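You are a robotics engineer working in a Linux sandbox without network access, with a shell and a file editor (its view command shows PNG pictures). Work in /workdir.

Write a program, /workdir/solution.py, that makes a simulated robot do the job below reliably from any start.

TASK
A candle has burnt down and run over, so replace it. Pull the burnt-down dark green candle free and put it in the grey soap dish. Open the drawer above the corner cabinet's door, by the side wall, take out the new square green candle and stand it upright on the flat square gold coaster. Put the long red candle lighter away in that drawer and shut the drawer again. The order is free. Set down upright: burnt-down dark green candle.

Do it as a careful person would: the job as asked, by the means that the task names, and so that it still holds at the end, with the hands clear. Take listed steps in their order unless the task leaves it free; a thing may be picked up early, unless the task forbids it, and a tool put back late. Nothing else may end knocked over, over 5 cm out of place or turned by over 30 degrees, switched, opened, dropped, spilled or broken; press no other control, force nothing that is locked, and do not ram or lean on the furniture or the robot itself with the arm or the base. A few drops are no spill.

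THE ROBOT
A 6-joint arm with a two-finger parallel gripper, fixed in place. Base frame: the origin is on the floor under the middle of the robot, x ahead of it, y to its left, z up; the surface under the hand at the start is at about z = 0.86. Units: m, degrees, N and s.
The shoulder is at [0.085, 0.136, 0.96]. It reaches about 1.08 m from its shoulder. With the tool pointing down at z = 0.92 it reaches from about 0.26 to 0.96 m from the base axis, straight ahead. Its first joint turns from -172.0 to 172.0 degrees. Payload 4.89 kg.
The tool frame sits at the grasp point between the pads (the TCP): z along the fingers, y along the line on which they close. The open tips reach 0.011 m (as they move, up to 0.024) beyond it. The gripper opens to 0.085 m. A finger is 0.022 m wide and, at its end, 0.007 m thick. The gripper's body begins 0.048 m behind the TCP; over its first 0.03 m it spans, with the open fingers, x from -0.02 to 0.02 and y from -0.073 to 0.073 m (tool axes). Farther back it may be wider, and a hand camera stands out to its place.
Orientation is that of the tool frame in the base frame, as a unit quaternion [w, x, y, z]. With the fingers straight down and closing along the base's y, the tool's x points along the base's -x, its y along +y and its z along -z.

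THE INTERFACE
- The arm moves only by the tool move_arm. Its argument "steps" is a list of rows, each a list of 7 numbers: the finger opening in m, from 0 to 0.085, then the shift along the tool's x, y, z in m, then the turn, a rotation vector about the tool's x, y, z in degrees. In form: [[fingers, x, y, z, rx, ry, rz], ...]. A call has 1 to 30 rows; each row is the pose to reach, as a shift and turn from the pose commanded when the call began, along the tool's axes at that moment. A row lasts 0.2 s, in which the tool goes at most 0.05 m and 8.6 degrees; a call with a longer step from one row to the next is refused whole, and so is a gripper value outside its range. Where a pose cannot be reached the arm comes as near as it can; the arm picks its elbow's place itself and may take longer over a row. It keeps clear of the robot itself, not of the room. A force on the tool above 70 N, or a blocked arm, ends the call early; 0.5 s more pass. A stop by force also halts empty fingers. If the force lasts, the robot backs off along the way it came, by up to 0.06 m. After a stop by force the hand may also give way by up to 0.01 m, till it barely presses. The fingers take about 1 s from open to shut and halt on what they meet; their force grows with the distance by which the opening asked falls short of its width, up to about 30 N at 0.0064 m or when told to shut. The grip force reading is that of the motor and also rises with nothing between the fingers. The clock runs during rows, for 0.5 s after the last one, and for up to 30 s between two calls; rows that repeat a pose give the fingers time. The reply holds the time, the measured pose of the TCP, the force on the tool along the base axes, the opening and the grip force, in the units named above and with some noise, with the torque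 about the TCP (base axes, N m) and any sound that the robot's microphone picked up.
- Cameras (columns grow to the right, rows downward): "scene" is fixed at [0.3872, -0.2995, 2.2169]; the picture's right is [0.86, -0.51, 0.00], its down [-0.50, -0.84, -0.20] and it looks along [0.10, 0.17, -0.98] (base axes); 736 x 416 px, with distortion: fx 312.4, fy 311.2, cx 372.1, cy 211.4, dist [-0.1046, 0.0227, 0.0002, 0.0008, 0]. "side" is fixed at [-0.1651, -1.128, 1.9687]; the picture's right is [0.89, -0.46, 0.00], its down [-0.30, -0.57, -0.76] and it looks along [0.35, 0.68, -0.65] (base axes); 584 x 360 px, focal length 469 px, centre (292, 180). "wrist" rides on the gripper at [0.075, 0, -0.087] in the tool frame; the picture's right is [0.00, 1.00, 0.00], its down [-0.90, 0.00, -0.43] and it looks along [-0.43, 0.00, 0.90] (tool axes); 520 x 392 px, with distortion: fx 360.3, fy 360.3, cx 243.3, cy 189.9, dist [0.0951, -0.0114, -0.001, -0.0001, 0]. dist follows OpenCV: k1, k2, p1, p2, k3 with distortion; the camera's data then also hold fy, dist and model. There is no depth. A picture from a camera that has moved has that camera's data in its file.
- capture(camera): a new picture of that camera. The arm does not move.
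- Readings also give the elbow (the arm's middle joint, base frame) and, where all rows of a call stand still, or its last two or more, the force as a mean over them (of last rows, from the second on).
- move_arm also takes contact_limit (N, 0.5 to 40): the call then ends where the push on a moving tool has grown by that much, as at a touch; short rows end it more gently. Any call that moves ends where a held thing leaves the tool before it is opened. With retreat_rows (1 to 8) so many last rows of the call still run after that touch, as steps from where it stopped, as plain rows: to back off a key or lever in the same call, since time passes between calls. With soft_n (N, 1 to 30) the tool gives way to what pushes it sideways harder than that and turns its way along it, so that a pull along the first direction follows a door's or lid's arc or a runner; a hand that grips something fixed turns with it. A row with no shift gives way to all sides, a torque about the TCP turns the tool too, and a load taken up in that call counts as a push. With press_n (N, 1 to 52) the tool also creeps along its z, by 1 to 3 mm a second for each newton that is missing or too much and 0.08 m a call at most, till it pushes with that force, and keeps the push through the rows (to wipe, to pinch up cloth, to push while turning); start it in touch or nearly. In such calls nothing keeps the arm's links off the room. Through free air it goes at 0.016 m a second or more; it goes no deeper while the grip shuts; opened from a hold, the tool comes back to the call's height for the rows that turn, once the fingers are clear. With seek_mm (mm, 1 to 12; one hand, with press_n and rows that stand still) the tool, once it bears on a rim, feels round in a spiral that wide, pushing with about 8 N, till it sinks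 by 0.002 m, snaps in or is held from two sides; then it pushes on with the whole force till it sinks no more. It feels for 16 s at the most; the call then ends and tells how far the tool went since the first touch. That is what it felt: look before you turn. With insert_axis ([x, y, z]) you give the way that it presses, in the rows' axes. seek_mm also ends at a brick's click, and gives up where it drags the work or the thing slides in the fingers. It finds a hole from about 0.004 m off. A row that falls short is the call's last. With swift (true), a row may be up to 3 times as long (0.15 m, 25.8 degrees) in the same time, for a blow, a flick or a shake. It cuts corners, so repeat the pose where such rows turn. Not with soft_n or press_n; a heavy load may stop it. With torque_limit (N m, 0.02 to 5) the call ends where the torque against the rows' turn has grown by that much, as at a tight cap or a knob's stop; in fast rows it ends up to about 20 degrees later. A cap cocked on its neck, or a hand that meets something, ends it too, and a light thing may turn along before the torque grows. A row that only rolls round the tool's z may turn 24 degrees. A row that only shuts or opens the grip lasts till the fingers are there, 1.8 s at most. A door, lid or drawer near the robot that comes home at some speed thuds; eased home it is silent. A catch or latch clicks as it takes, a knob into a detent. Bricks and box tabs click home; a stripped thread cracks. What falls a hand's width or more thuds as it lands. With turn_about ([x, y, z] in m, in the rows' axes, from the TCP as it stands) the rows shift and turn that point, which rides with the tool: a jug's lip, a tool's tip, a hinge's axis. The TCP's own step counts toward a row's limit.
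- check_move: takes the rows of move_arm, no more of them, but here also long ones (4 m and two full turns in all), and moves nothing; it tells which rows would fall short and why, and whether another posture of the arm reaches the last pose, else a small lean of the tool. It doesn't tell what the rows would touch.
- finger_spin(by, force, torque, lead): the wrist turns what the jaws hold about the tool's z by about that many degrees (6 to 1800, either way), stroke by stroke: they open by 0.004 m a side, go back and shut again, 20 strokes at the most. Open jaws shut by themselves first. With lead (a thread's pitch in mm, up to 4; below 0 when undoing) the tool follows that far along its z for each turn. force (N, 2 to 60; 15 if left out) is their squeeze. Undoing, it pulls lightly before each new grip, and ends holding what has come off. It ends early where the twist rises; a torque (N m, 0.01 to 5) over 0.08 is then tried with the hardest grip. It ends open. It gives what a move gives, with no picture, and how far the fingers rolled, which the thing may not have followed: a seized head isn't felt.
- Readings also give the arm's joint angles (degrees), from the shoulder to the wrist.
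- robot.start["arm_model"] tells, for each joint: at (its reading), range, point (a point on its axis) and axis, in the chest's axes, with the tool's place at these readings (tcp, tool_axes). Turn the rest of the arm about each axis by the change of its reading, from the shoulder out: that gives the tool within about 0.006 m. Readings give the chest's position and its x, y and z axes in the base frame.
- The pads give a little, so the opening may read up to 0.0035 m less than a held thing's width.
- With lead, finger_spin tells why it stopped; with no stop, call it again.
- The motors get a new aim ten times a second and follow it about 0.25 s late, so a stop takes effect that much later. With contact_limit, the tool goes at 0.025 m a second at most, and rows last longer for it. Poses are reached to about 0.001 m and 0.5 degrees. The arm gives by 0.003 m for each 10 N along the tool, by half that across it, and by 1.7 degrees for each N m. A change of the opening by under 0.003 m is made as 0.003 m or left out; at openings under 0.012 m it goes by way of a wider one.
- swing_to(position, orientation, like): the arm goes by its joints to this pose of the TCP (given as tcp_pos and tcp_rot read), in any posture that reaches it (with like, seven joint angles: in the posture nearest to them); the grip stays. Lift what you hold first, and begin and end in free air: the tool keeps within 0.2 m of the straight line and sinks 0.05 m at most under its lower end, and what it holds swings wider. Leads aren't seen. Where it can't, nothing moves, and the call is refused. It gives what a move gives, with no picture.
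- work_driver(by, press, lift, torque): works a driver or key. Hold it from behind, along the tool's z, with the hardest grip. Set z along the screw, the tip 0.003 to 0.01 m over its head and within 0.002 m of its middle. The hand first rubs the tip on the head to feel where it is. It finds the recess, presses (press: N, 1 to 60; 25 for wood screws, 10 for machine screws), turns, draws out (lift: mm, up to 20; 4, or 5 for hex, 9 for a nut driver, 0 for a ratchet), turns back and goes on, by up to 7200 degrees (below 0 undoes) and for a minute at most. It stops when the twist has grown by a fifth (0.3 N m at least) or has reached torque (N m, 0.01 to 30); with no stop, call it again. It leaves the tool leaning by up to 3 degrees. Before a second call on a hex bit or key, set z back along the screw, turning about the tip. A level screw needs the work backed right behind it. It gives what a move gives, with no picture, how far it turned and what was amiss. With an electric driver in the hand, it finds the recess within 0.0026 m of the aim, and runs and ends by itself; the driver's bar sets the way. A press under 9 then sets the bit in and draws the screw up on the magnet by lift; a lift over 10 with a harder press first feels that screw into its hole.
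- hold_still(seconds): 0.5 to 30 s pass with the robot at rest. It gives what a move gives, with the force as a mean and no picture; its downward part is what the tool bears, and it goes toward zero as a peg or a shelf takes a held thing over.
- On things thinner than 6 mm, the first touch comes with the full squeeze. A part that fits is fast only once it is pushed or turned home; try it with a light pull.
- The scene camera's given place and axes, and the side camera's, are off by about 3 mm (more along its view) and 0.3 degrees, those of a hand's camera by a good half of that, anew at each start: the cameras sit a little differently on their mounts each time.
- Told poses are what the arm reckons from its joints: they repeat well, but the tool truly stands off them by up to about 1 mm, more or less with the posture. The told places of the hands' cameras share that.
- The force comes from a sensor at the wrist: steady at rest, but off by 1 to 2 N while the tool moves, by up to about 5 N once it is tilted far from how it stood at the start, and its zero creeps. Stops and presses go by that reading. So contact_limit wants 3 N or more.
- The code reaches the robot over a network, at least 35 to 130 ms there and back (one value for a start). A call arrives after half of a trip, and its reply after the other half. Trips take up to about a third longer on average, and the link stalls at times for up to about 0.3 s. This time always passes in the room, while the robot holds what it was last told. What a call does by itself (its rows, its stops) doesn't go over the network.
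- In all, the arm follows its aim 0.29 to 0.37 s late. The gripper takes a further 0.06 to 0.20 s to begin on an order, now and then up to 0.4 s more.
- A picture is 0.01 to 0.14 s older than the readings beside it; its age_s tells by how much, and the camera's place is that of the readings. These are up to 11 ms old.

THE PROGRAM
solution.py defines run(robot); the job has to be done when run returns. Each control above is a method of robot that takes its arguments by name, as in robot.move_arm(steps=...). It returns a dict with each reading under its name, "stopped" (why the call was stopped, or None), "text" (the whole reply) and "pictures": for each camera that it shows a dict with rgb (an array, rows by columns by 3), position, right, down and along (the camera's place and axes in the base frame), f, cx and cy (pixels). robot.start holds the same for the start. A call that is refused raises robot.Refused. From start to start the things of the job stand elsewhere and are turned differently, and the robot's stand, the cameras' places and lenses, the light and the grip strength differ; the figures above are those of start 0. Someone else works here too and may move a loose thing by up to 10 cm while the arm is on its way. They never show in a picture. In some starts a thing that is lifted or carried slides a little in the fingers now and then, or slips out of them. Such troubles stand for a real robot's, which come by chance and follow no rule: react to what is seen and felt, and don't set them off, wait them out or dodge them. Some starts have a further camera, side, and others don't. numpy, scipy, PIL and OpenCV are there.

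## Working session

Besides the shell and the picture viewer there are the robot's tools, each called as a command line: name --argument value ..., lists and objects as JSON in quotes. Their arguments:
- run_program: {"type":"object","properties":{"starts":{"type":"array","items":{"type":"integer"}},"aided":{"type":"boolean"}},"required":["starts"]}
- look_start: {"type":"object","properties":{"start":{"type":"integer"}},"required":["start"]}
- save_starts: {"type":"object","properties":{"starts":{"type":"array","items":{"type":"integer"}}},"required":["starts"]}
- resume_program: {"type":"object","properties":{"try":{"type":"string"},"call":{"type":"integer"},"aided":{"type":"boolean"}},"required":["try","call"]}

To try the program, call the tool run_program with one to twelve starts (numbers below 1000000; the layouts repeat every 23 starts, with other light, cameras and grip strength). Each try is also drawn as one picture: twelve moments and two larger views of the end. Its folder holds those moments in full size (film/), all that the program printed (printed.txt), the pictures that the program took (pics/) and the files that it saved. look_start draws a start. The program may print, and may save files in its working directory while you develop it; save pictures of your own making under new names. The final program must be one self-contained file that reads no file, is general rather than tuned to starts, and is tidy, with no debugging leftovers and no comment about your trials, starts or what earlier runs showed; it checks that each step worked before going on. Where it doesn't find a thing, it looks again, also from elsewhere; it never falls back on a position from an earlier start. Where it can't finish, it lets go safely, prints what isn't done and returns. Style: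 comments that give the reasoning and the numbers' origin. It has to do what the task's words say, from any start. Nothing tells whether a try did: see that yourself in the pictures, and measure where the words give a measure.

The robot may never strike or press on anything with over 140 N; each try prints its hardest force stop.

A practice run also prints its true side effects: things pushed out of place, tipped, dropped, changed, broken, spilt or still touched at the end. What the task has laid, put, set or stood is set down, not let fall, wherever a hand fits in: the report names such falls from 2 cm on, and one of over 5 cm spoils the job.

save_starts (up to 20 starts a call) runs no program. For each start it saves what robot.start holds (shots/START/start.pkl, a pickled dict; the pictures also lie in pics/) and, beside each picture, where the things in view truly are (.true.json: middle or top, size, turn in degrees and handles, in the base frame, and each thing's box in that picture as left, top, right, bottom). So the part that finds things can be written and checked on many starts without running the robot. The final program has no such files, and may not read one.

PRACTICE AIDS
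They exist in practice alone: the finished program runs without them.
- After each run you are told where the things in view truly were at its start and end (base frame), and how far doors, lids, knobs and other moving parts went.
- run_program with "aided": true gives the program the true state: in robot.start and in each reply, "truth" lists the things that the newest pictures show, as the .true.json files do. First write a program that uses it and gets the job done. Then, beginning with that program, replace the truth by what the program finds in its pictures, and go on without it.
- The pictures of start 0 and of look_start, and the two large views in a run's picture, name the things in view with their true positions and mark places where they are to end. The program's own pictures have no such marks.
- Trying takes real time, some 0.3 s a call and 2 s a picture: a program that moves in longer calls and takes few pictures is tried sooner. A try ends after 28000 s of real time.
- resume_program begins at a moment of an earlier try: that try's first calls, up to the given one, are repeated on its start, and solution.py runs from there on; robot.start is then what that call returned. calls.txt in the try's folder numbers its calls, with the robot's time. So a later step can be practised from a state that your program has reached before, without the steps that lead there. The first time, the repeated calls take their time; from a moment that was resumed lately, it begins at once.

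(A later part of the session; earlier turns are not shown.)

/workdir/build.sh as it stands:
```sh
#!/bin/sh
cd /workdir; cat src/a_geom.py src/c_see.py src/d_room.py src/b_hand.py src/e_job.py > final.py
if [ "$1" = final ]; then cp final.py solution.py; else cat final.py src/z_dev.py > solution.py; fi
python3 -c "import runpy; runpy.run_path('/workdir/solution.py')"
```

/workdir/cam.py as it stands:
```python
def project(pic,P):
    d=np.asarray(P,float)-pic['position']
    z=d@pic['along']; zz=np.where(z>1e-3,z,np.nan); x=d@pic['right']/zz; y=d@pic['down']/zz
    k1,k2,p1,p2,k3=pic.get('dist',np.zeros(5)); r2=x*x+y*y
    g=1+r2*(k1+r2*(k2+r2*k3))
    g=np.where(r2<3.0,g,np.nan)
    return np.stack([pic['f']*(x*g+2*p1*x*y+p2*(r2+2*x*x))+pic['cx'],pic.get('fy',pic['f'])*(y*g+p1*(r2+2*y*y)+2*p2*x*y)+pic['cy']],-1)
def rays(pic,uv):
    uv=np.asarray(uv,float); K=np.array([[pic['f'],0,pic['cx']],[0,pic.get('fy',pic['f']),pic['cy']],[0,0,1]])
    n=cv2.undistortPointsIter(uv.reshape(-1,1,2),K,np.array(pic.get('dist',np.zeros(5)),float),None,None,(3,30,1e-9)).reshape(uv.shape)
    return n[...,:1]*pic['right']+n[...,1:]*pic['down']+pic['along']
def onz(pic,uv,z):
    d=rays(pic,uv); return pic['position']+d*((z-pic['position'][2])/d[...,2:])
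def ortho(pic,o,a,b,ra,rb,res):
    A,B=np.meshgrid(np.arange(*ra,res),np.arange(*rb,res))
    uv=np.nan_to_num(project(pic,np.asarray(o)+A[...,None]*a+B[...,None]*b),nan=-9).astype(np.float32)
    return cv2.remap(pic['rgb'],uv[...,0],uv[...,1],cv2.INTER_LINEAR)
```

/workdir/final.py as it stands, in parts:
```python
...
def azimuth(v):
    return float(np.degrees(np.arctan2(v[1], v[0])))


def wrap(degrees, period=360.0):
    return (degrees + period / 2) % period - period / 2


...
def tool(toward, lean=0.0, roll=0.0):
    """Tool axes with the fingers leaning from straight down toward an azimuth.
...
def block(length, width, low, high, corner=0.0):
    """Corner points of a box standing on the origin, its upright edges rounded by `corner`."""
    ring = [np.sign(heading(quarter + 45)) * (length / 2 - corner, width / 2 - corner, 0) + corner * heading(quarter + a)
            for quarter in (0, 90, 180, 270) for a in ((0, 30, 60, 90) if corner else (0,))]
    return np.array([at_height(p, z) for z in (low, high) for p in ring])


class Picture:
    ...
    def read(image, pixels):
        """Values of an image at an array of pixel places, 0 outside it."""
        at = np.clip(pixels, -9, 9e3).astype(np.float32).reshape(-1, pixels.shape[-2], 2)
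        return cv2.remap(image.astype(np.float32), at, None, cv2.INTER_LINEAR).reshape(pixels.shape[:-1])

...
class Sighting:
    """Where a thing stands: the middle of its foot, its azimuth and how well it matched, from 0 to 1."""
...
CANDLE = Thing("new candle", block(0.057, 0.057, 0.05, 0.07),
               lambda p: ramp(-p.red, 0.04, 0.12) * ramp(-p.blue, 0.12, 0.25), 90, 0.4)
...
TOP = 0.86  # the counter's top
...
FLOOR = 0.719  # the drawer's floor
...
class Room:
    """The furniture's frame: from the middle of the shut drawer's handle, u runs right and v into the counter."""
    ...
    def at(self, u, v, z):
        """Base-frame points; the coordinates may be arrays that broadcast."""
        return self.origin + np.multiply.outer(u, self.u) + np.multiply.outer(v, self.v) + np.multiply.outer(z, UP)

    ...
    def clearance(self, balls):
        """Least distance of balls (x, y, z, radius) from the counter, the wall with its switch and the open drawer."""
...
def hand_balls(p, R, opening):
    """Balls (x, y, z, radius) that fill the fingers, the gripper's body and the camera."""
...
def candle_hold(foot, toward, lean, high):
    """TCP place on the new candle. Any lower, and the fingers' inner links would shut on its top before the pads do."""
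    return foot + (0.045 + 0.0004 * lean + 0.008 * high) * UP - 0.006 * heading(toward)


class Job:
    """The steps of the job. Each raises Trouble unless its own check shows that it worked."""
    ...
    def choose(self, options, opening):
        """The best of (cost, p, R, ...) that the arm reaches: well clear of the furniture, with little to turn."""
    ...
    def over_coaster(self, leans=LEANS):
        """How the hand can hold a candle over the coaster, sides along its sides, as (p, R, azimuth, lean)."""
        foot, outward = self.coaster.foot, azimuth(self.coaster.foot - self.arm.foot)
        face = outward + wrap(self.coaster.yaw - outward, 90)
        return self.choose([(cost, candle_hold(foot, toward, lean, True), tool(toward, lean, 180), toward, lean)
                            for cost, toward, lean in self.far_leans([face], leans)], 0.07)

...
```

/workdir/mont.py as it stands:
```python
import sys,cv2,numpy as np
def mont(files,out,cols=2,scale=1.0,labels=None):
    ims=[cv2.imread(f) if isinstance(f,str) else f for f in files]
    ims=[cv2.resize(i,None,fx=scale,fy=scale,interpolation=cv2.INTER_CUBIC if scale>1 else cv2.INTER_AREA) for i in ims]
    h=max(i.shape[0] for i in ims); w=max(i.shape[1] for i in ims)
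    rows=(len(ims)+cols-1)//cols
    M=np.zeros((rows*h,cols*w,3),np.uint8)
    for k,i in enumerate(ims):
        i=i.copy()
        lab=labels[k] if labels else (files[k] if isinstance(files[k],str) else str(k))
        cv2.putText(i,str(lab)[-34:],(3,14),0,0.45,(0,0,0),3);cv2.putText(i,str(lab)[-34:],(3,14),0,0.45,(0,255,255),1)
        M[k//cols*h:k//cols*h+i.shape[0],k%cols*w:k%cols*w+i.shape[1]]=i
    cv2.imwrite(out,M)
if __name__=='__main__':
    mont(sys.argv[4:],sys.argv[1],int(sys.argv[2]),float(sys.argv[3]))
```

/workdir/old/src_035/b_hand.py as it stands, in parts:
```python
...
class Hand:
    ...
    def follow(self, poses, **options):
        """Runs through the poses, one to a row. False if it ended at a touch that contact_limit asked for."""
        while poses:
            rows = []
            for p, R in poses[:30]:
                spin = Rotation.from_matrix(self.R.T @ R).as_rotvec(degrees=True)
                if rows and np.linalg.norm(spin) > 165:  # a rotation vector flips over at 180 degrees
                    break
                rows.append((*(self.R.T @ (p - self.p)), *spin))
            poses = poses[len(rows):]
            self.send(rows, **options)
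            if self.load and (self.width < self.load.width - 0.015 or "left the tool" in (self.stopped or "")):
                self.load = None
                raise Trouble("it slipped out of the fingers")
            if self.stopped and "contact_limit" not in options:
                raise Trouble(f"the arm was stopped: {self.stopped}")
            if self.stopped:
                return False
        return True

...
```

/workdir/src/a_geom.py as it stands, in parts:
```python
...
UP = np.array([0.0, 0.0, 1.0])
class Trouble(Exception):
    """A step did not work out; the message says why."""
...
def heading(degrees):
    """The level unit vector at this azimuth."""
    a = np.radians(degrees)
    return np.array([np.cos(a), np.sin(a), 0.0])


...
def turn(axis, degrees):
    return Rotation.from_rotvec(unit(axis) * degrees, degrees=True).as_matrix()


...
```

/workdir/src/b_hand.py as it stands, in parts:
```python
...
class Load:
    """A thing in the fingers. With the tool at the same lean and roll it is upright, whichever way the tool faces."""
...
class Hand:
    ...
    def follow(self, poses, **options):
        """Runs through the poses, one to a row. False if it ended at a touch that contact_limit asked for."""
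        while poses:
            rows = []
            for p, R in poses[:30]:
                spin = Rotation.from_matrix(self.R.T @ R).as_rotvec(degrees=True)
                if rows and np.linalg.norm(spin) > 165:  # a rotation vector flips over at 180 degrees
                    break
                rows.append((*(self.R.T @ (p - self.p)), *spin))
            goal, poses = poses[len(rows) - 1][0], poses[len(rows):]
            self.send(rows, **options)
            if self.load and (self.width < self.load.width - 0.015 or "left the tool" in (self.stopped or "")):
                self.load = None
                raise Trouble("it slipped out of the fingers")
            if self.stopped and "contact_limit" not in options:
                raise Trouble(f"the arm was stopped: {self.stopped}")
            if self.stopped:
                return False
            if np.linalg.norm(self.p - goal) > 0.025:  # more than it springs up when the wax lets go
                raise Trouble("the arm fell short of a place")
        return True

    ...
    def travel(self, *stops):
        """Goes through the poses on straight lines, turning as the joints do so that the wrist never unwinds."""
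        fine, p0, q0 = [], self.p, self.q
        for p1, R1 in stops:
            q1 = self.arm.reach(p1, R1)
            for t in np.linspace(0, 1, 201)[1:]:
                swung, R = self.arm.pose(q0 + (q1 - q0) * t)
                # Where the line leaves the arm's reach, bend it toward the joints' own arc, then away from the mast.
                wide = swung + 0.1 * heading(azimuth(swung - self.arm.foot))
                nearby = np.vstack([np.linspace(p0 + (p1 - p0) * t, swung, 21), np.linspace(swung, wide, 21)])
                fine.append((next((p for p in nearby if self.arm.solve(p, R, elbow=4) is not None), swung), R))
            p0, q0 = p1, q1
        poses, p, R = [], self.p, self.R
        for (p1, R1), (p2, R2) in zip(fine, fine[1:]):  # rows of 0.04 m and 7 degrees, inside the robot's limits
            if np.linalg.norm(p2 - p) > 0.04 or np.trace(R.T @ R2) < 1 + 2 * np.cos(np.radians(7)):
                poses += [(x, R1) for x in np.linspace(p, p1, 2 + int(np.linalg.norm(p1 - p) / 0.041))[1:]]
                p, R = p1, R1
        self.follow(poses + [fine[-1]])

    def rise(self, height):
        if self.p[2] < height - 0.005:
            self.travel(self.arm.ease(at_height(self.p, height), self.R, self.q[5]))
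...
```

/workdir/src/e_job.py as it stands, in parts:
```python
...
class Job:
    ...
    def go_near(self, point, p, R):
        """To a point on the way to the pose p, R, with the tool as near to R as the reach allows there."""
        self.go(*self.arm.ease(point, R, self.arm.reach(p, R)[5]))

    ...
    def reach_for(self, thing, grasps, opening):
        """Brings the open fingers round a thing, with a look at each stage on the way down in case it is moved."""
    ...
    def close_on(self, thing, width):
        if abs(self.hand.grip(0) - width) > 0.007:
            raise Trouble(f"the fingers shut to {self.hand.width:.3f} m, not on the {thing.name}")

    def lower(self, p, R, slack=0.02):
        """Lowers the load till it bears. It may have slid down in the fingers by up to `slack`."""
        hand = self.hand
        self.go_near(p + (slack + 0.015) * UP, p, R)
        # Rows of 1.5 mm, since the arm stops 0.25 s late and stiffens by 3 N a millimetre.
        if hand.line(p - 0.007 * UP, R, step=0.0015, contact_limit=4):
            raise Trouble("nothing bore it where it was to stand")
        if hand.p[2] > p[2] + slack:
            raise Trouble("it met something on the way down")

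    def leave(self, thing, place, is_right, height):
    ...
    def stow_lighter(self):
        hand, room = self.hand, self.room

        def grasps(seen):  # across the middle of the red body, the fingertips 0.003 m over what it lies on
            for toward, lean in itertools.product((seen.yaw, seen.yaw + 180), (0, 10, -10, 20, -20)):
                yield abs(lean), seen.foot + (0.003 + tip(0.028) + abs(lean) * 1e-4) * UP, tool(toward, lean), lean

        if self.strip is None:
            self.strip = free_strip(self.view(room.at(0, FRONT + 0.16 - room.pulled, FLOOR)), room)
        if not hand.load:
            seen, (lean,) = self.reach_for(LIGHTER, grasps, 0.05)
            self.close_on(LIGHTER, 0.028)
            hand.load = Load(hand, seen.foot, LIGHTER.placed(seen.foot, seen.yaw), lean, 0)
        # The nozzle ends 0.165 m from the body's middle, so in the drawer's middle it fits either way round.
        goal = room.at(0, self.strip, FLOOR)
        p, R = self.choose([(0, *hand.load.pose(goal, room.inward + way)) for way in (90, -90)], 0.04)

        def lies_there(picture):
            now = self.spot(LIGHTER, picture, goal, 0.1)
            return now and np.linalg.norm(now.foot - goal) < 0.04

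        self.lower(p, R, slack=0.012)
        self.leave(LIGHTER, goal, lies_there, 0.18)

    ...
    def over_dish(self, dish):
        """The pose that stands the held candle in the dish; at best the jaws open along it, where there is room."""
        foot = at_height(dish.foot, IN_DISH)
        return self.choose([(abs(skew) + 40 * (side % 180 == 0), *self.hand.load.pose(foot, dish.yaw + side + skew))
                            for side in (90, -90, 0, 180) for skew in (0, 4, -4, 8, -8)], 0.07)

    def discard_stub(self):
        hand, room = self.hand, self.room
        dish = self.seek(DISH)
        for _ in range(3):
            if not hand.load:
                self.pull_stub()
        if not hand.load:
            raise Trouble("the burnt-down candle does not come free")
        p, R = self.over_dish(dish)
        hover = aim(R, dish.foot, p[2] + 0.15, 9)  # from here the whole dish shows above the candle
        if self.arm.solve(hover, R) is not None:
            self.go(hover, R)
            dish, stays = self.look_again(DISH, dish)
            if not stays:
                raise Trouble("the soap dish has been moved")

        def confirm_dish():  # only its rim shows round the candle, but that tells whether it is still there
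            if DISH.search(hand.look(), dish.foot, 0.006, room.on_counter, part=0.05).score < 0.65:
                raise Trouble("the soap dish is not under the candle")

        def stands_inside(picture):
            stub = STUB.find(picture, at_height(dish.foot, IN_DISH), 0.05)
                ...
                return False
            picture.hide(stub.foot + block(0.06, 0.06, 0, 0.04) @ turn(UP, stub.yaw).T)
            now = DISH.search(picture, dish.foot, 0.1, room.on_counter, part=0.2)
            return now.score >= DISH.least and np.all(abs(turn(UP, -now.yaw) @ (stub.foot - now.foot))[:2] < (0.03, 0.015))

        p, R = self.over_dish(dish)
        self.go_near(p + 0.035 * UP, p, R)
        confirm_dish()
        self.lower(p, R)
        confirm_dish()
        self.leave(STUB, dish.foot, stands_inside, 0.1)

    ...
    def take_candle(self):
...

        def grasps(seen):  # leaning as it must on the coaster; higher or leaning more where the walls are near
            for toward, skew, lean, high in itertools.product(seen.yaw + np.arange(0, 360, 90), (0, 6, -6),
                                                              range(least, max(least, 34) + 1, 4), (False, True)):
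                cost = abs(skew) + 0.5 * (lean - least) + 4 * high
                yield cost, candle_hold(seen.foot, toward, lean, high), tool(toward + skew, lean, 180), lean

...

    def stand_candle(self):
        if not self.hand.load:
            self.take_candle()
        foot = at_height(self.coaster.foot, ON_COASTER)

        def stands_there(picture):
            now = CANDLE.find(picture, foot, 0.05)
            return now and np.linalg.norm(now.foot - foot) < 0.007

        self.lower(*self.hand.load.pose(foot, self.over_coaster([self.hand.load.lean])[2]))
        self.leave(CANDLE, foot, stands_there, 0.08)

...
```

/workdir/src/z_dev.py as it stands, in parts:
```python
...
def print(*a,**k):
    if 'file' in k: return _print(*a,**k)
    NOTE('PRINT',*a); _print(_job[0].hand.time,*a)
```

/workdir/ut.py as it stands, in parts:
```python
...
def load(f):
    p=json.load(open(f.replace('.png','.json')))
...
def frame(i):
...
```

```bash
cd /workdir && cat > cov.py <<'EOF'
import sys,pickle
exec(open('/workdir/ut.py').read()); cv2.setNumThreads(1)
G={}; exec(open('/workdir/final.py').read(),G); globals().update({k:v for k,v in G.items() if k not in ('__builtins__','run')})
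class Rb:
    pass
for i in eval(sys.argv[1]):
    rb=Rb(); rb.start=pickle.load(open(f'/workdir/shots/{i}/start.pkl','rb')); J=Job(rb)
    o,u,v=frame(i); J.room=R=Room(azimuth(v),o); R.pulled=0.398
    J.coaster=Sighting(R.at(-0.084,0.568,TOP),R.inward-36,1); least=J.over_coaster()[3]
    ok=[]
    for l in range(least,max(least,34)+1,4):
        try: ok.append((l,round(wrap(J.over_coaster([l])[2]-J.coaster.yaw,90))))
        except Trouble: ok.append((l,None))
    print('layout',i,'least',least,ok)
    def grasps(seen):
        for toward, skew, lean, high in itertools.product(seen.yaw + np.arange(0, 360, 90), (0, 6, -6), range(least, max(least, 34) + 1, 4), (False, True)):
            yield abs(skew) + 0.5 * (lean - least) + 4 * high, candle_hold(seen.foot, toward, lean, high), tool(toward + skew, lean, 180), lean
    for cv in (0.11,0.13,0.155,0.19,0.23):
        row=[]
        for cu in (0.03,0.1,0.14,0.16,0.175):
            cell=[]
            for yaw in (0,15,30,45,60,75):
                try:
                    p,Rr,l=J.choose(grasps(Sighting(R.at(cu,cv-0.398,FLOOR),R.inward+yaw,1)),0.08); g=R.clearance(hand_balls(p,Rr,0.08)); cell.append(f'{min(9,int(g*1000))}')
                except Trouble: cell.append('X')
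            row.append(''.join(cell))
        print('  ',cv,row)
EOF
python3 cov.py "(0,2,3,4)" > /tmp/c1 & python3 cov.py "(1,9,19,20)" > /tmp/c2; wait; cat /tmp/c1 /tmp/c2
python3 - <<'EOF'
import glob,re
for d in sorted(glob.glob('/workdir/runs/03[5-9]*')):
    L=[l for l in open(d+'/log.txt') if 'refine new candle' in l and '0.719' in l]
    if L: print(d[-8:],L[1 if len(L)>1 else 0].strip()[18:43],end=' | ')
EOF
```

```text
layout 0 least 10 [(10, -6), (14, -6), (18, -6), (22, -6), (26, 6), (30, 6), (34, 6)]
   0.11 ['999899', '999899', '999899', '459844', 'XXX40X']
   0.13 ['999999', '999999', '999999', '459999', '303799']
   0.155 ['999999', '999999', '999999', '999999', '999799']
   0.19 ['999999', '999999', '999999', '999999', '999799']
   0.23 ['999999', '999999', '999999', '999999', '999799']
layout 2 least 16 [(16, 2), (20, 2), (24, 2), (28, 2), (32, 2)]
   0.11 ['999799', '999799', '999799', '449744', 'XXX30X']
   0.13 ['999999', '999999', '999999', '449999', '3X1699']
   0.155 ['999999', '999999', '999999', '999999', '999699']
   0.19 ['999999', '999999', '999999', '999999', '999699']
   0.23 ['999999', '999999', '999999', '999999', '999699']
layout 3 least 36 [(36, 0)]
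   0.11 ['999699', '999699', '9996X7', '4896X3', 'XXX2XX']
   0.13 ['999999', '999999', '999999', '489999', '0XX599']
   0.155 ['999999', '999999', '999999', '999999', '999599']
   0.19 ['999999', '999999', '999999', '999999', '999599']
   0.23 ['999999', '999999', '999999', '999999', '999599']
layout 4 least 28 [(28, -4), (32, -4)]
   0.11 ['999799', '999799', '999778', '5897X3', 'XXX2XX']
   0.13 ['999999', '999999', '999999', '589999', '0XX599']
   0.155 ['999999', '999999', '999999', '999999', '999599']
   0.19 ['999999', '999999', '999999', '999999', '999599']
   0.23 ['999999', '999999', '999999', '999999', '999599']
layout 1 least 22 [(22, -8), (26, -8), (30, -8), (34, -8)]
   0.11 ['999799', '999799', '999789', '459734', 'XXX30X']
   0.13 ['999999', '999999', '999999', '459999', '3XX699']
   0.155 ['999999', '999999', '999999', '999999', '999699']
   0.19 ['999999', '999999', '999999', '999999', '999699']
   0.23 ['999999', '999999', '999999', '999999', '999699']
layout 9 least 18 [(18, 0), (22, 0), (26, 0), (30, 0), (34, 0)]
   0.11 ['999799', '999799', '999799', '439723', 'XXX30X']
   0.13 ['999999', '999999', '999999', '449999', '3X1399']
   0.155 ['999999', '999999', '999999', '999999', '999699']
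   0.19 ['999999', '999999', '999999', '999999', '999699']
   0.23 ['999999', '999999', '999999', '999999', '999699']
layout 19 least 24 [(24, 4), (28, 4), (32, 4)]
   0.11 ['999799', '999799', '999788', '479704', 'XXX30X']
   0.13 ['999999', '999999', '999999', '479999', '3XX599']
   0.155 ['999999', '999999', '999999', '999999', '999599']
   0.19 ['999999', '999999', '999999', '999999', '999599']
   0.23 ['999999', '999999', '999999', '999999', '999599']
layout 20 least 10 [(10, -2), (14, -2), (18, -2), (22, -2), (26, -2), (30, -2), (34, -2)]
   0.11 ['999899', '999899', '999899', '459844', 'XXX40X']
   0.13 ['999999', '999999', '999999', '459999', '303799']
   0.155 ['999999', '999999', '999999', '999999', '999799']
   0.19 ['999999', '999999', '999999', '999999', '999799']
   0.23 ['999999', '999999', '999999', '999999', '999799']
5_start0 [ 0.0915 -0.2398  0.719 ] | 5_start1 [ 0.0471 -0.2204  0.719 ] | _start10 [ 0.1647 -0.2183  0.719 ] | _start11 [ 0.0352 -0.2547  0.719 ] | _start13 [ 0.1511 -0.2258  0.719 ] | _start19 [ 0.1176 -0.2664  0.719 ] | 5_start4 [ 0.0929 -0.212   0.719 ] | 5_start5 [ 0.103 -0.261  0.719] 9. | 5_start6 [ 0.1609 -0.1902  0.719 ] | 5_start8 [ 0.1392 -0.1988  0.719 ] | start232 [ 0.034  -0.2307  0.719 ] | start234 [ 0.0951 -0.2124  0.719 ] | start237 [ 0.1644 -0.2587  0.719 ] | start238 [ 0.1361 -0.1998  0.719 ] | start242 [ 0.1745 -0.2533  0.719 ] | start244 [ 0.1075 -0.2043  0.719 ] | start245 [ 0.1633 -0.2015  0.719 ] | start246 [ 0.1358 -0.1775  0.719 ] | start247 [ 0.1776 -0.2415  0.719 ] | start248 [ 0.1132 -0.2515  0.719 ] | start251 [ 0.0757 -0.2637  0.719 ] | start252 [ 0.156  -0.2494  0.719 ] | 
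```

```bash
cd /workdir && python3 - <<'EOF'
def sub(path, a, b):
    s=open(path).read(); assert s.count(a)==1,(path,a,s.count(a)); open(path,'w').write(s.replace(a,b))
A,B,E='src/a_geom.py','src/b_hand.py','src/e_job.py'
s=open(E).read()
i=s.index("        def grasps(seen):  # leaning as it must on the coaster"); j=s.index("    def stand_candle")
s=s[:i]+"""        def grasps(seen):
            # Leaning as it must on the coaster. In a corner: higher, leaning more, or off centre by half the play.
            for toward, skew, lean, high, aside in itertools.product(
                    seen.yaw + np.arange(0, 360, 90), (0, 6, -6), range(least, max(least, 34) + 1, 4),
                    (False, True), (0, 0.006, -0.006)):
                foot = seen.foot + aside * heading(toward + 90)  # where the shutting jaws will draw it
                cost = abs(skew) + 0.5 * (lean - least) + 4 * high + 2500 * abs(aside)
                yield cost, candle_hold(foot, toward, lean, high), tool(toward + skew, lean, 180), foot, lean

        _, (foot, lean) = self.reach_for(CANDLE, grasps, 0.08)
        self.close_on(CANDLE, 0.059)
        body = foot + block(0.06, 0.06, -0.003, 0.07) @ turn(UP, azimuth(hand.R[:, 1])).T
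        hand.load = Load(hand, foot, body, lean, 180)

"""+s[j:]
open(E,'w').write(s)
s=open('cov.py').read()
i=s.index("        for toward, skew, lean, high in"); j=s.index("    for cv in")
s=s[:i]+"""        for toward, skew, lean, high, aside in itertools.product(seen.yaw + np.arange(0, 360, 90), (0, 6, -6), range(least, max(least, 34) + 1, 4),(False, True), (0, 0.006, -0.006)):
            foot = seen.foot + aside * heading(toward + 90)
            yield abs(skew) + 0.5 * (lean - least) + 4 * high + 2500 * abs(aside), candle_hold(foot, toward, lean, high), tool(toward + skew, lean, 180), lean
"""+s[j:]
s=s.replace("(0.11,0.13,0.155,0.19,0.23)","(0.11,0.13,0.15)").replace("(0.03,0.1,0.14,0.16,0.175)","(-0.17,0.14,0.16,0.175)")
open('cov.py','w').write(s)
EOF
./build.sh; time (python3 cov.py "(0,3)" > /tmp/c1 & python3 cov.py "(1,4)" > /tmp/c2; wait); cat /tmp/c1 /tmp/c2
```

```text
layout 0 least 10 [(10, -6), (14, -6), (18, -6), (22, -6), (26, 6), (30, 6), (34, 6)]
   0.11 ['340544', '999899', '459844', 'X04450']
   0.13 ['399936', '999999', '459999', '353799']
   0.15 ['999999', '999999', '999999', '999799']
layout 3 least 36 [(36, 0)]
   0.11 ['304463', '999947', '489943', 'XX1240']
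   0.13 ['999983', '999999', '489999', '921999']
   0.15 ['999999', '999999', '999999', '999999']
layout 1 least 22 [(22, -8), (26, -8), (30, -8), (34, -8)]
   0.11 ['325474', '999989', '459734', 'XX335X']
   0.13 ['799986', '999999', '459999', '743999']
   0.15 ['999999', '999999', '999999', '999999']
layout 4 least 28 [(28, -4), (32, -4)]
   0.11 ['305463', '999978', '589953', 'XX325X']
   0.13 ['799975', '999999', '589999', '633999']
   0.15 ['999999', '999999', '999999', '999999']
real	0m37.634s
user	1m10.700s
sys	0m0.233s
```

```bash
cd /workdir && for s in 234 242; do grep -n "close_on\|  lower\|  leave\|new candle" runs/036_start$s/log.txt | tail -9 | cut -c1-170; done; grep -n "close_on\|  lower\|  leave" runs/036_start245/log.txt | head -4 | cut -c1-170; python3 - <<'EOF'
import pickle,numpy as np,glob
from PIL import Image
ims=[]
for s in (234,242,238):
    f=sorted(glob.glob(f'runs/036_start{s}/cap*stand_candle-leave*'))[0]
    c=pickle.load(open(f,'rb')); ims.append(np.asarray(c['pic']['rgb'],np.uint8))
Image.fromarray(np.hstack(ims)).save('v/a.png')
EOF
```

```text
121:    search new candle [ 0.0951 -0.2124  0.719 ] 2.9 0.87
122:    refine new candle [ 0.0963 -0.2136  0.719 ] 4.2 0.87
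126:    search new candle [ 0.0941 -0.2115  0.719 ] 2.9 0.9
127:  close_on t 164.4 uvz [ 0.0957 -0.2073  0.775 ] q [-35.  40.  98. 135. 116. -83.] F [3.1, -1.0, 1.9] w 0.0569 g 42.3
130:  lower t 177.6 uvz [-0.0854  0.5626  0.9357] q [  13.   73.   14.  114.   94. -172.] F [0.1, 1.6, -0.2] w 0.0569 g 43.0 stopped in row 16: the force on the tool chan
131:  leave t 179.1 uvz [-0.0854  0.5626  0.9358] q [  13.   73.   14.  114.   94. -172.] F [-0.4, 1.2, -0.5] w 0.0671 g 0.1
132:  leave t 180.6 uvz [-0.0851  0.5628  1.0155] q [  13.   71.    9.  110.   93. -172.] F [-0.3, 2.0, -1.0] w 0.0671 g 0.1
134:    search new candle [-0.0797  0.5658  0.862 ] -39.1 0.88
135:    refine new candle [-0.0806  0.5665  0.862 ] -40.8 0.88
167:    search new candle [ 0.1745 -0.2533  0.719 ] 9.0 0.85
168:    refine new candle [ 0.1759 -0.2516  0.719 ] 12.3 0.85
172:    search new candle [ 0.1759 -0.2516  0.719 ] 9.0 0.8
173:  close_on t 218.6 uvz [ 0.1702 -0.2533  0.7826] q [-52.  39. 109. 173.  82. 163.] F [-1.2, 0.8, 0.4] w 0.0566 g 25.3
176:  lower t 232.4 uvz [-0.0814  0.562   0.9345] q [ 11.  72.  17. 114.  87. 174.] F [-0.3, 0.4, 0.0] w 0.0566 g 25.6 stopped in row 21: the force on the tool changed by
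177:  leave t 233.8 uvz [-0.0813  0.562   0.9348] q [ 11.  72.  16. 114.  87. 174.] F [0.3, 0.0, 1.3] w 0.0665 g 0.1
178:  leave t 235.3 uvz [-0.0809  0.5616  1.0146] q [ 11.  69.  12. 111.  86. 174.] F [-0.5, -0.2, 1.1] w 0.0665 g 0.1
180:    search new candle [-0.0812  0.5653  0.862 ] -27.0 0.86
181:    refine new candle [-0.0804  0.5659  0.862 ] -27.5 0.86
37:  close_on t 49.7 uvz [-0.6077  0.1849  0.887 ] q [ 47.  22. 103. 125.  90. -37.] F [-0.1, 0.7, 0.9] w 0.0281 g 38.6
39:  lower t 59.7 uvz [-0.     -0.0924  0.7577] q [-26.  31. 115. 145.  90.  19.] F [-0.3, 0.9, 0.8] w 0.0281 g 38.7 stopped in row 12: the force on the tool changed by a
40:  leave t 61.2 uvz [-0.0001 -0.0924  0.7577] q [-26.  30. 116. 146.  90.  19.] F [-0.5, 0.7, 0.3] w 0.038 g 0.0
41:  leave t 63.0 uvz [-0.0003 -0.0924  0.9373] q [-26.  13. 107. 120.  90.  19.] F [0.0, 0.3, -0.2] w 0.038 g 0.1
```

View /workdir/v/a.png

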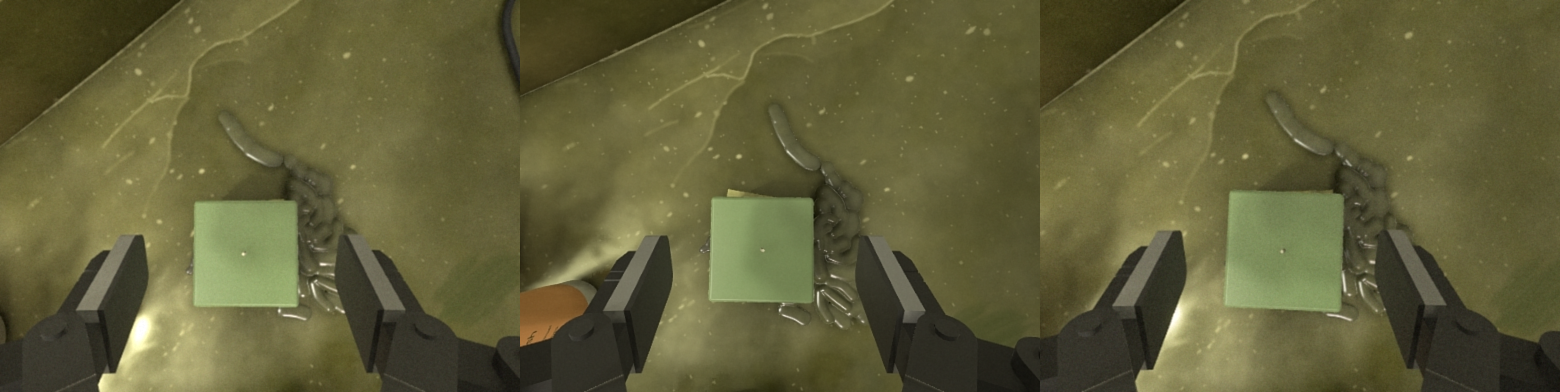

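```bash
cd /workdir && python3 - <<'EOF'
def sub(path, a, b):
    s=open(path).read(); assert s.count(a)==1,(path,a,s.count(a)); open(path,'w').write(s.replace(a,b))
A,B,E='src/a_geom.py','src/b_hand.py','src/e_job.py'
sub(B,"""            if np.linalg.norm(self.p - goal) > 0.025:  # more than it springs up when the wax lets go
                raise Trouble("the arm fell short of a place")
""","")
sub(B,"goal, poses = poses[len(rows) - 1][0], poses[len(rows):]","poses = poses[len(rows):]")
sub(B,"""        self.follow(poses + [fine[-1]])
""","""        self.follow(poses + [fine[-1]])
        if np.linalg.norm(self.p - p0) > 0.01:
            raise Trouble("the arm fell short of a place")
""")
sub(E,"""    def lower(self, p, R, slack=0.02):
        \"\"\"Lowers the load till it bears. It may have slid down in the fingers by up to `slack`.\"\"\"
        hand = self.hand
        self.go_near(p + (slack + 0.015) * UP, p, R)
""","""    def lower(self, p, R, confirm=lambda: None):
        \"\"\"Lowers the load till it bears, by touch, since it may have slid down in the fingers by up to 0.03 m.\"\"\"
        hand = self.hand
        self.go_near(p + 0.045 * UP, p, R)
        confirm()
""")
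sub(E,"""        if hand.p[2] > p[2] + slack:
            raise Trouble("it met something on the way down")
""","""        if hand.p[2] > p[2] + 0.03:
            raise Trouble("it met something on the way down")
        confirm()
""")
sub(E,"self.lower(p, R, slack=0.012)","self.lower(p, R)")
sub(E,"""        p, R = self.over_dish(dish)
        self.go_near(p + 0.035 * UP, p, R)
        confirm_dish()
        self.lower(p, R)
        confirm_dish()
""","""        self.lower(*self.over_dish(dish), confirm_dish)
""")
sub(E,"4 * high + 2500","8 * high + 2500")
EOF
./build.sh; grep -h -A1 "discard_stub-discard_stub\|discard_stub-confirm" runs/036*/log.txt | grep "search soap" | awk '{print $NF}' | sort | tr '\n' ' '; grep -c "discard_stub-look_again" runs/036*/log.txt | tr '\n' ' '
```

```text
0.65 0.71 0.74 0.75 0.75 0.8 0.82 0.84 0.84 0.85 0.85 0.86 0.87 0.87 0.88 0.88 0.89 0.89 0.89 0.89 0.89 0.9 0.9 0.91 runs/036_start232/log.txt:5 runs/036_start234/log.txt:3 runs/036_start237/log.txt:3 runs/036_start238/log.txt:5 runs/036_start242/log.txt:5 runs/036_start244/log.txt:3 runs/036_start245/log.txt:3 runs/036_start246/log.txt:5 runs/036_start247/log.txt:7 runs/036_start248/log.txt:3 runs/036_start251/log.txt:3 runs/036_start252/log.txt:5 
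```

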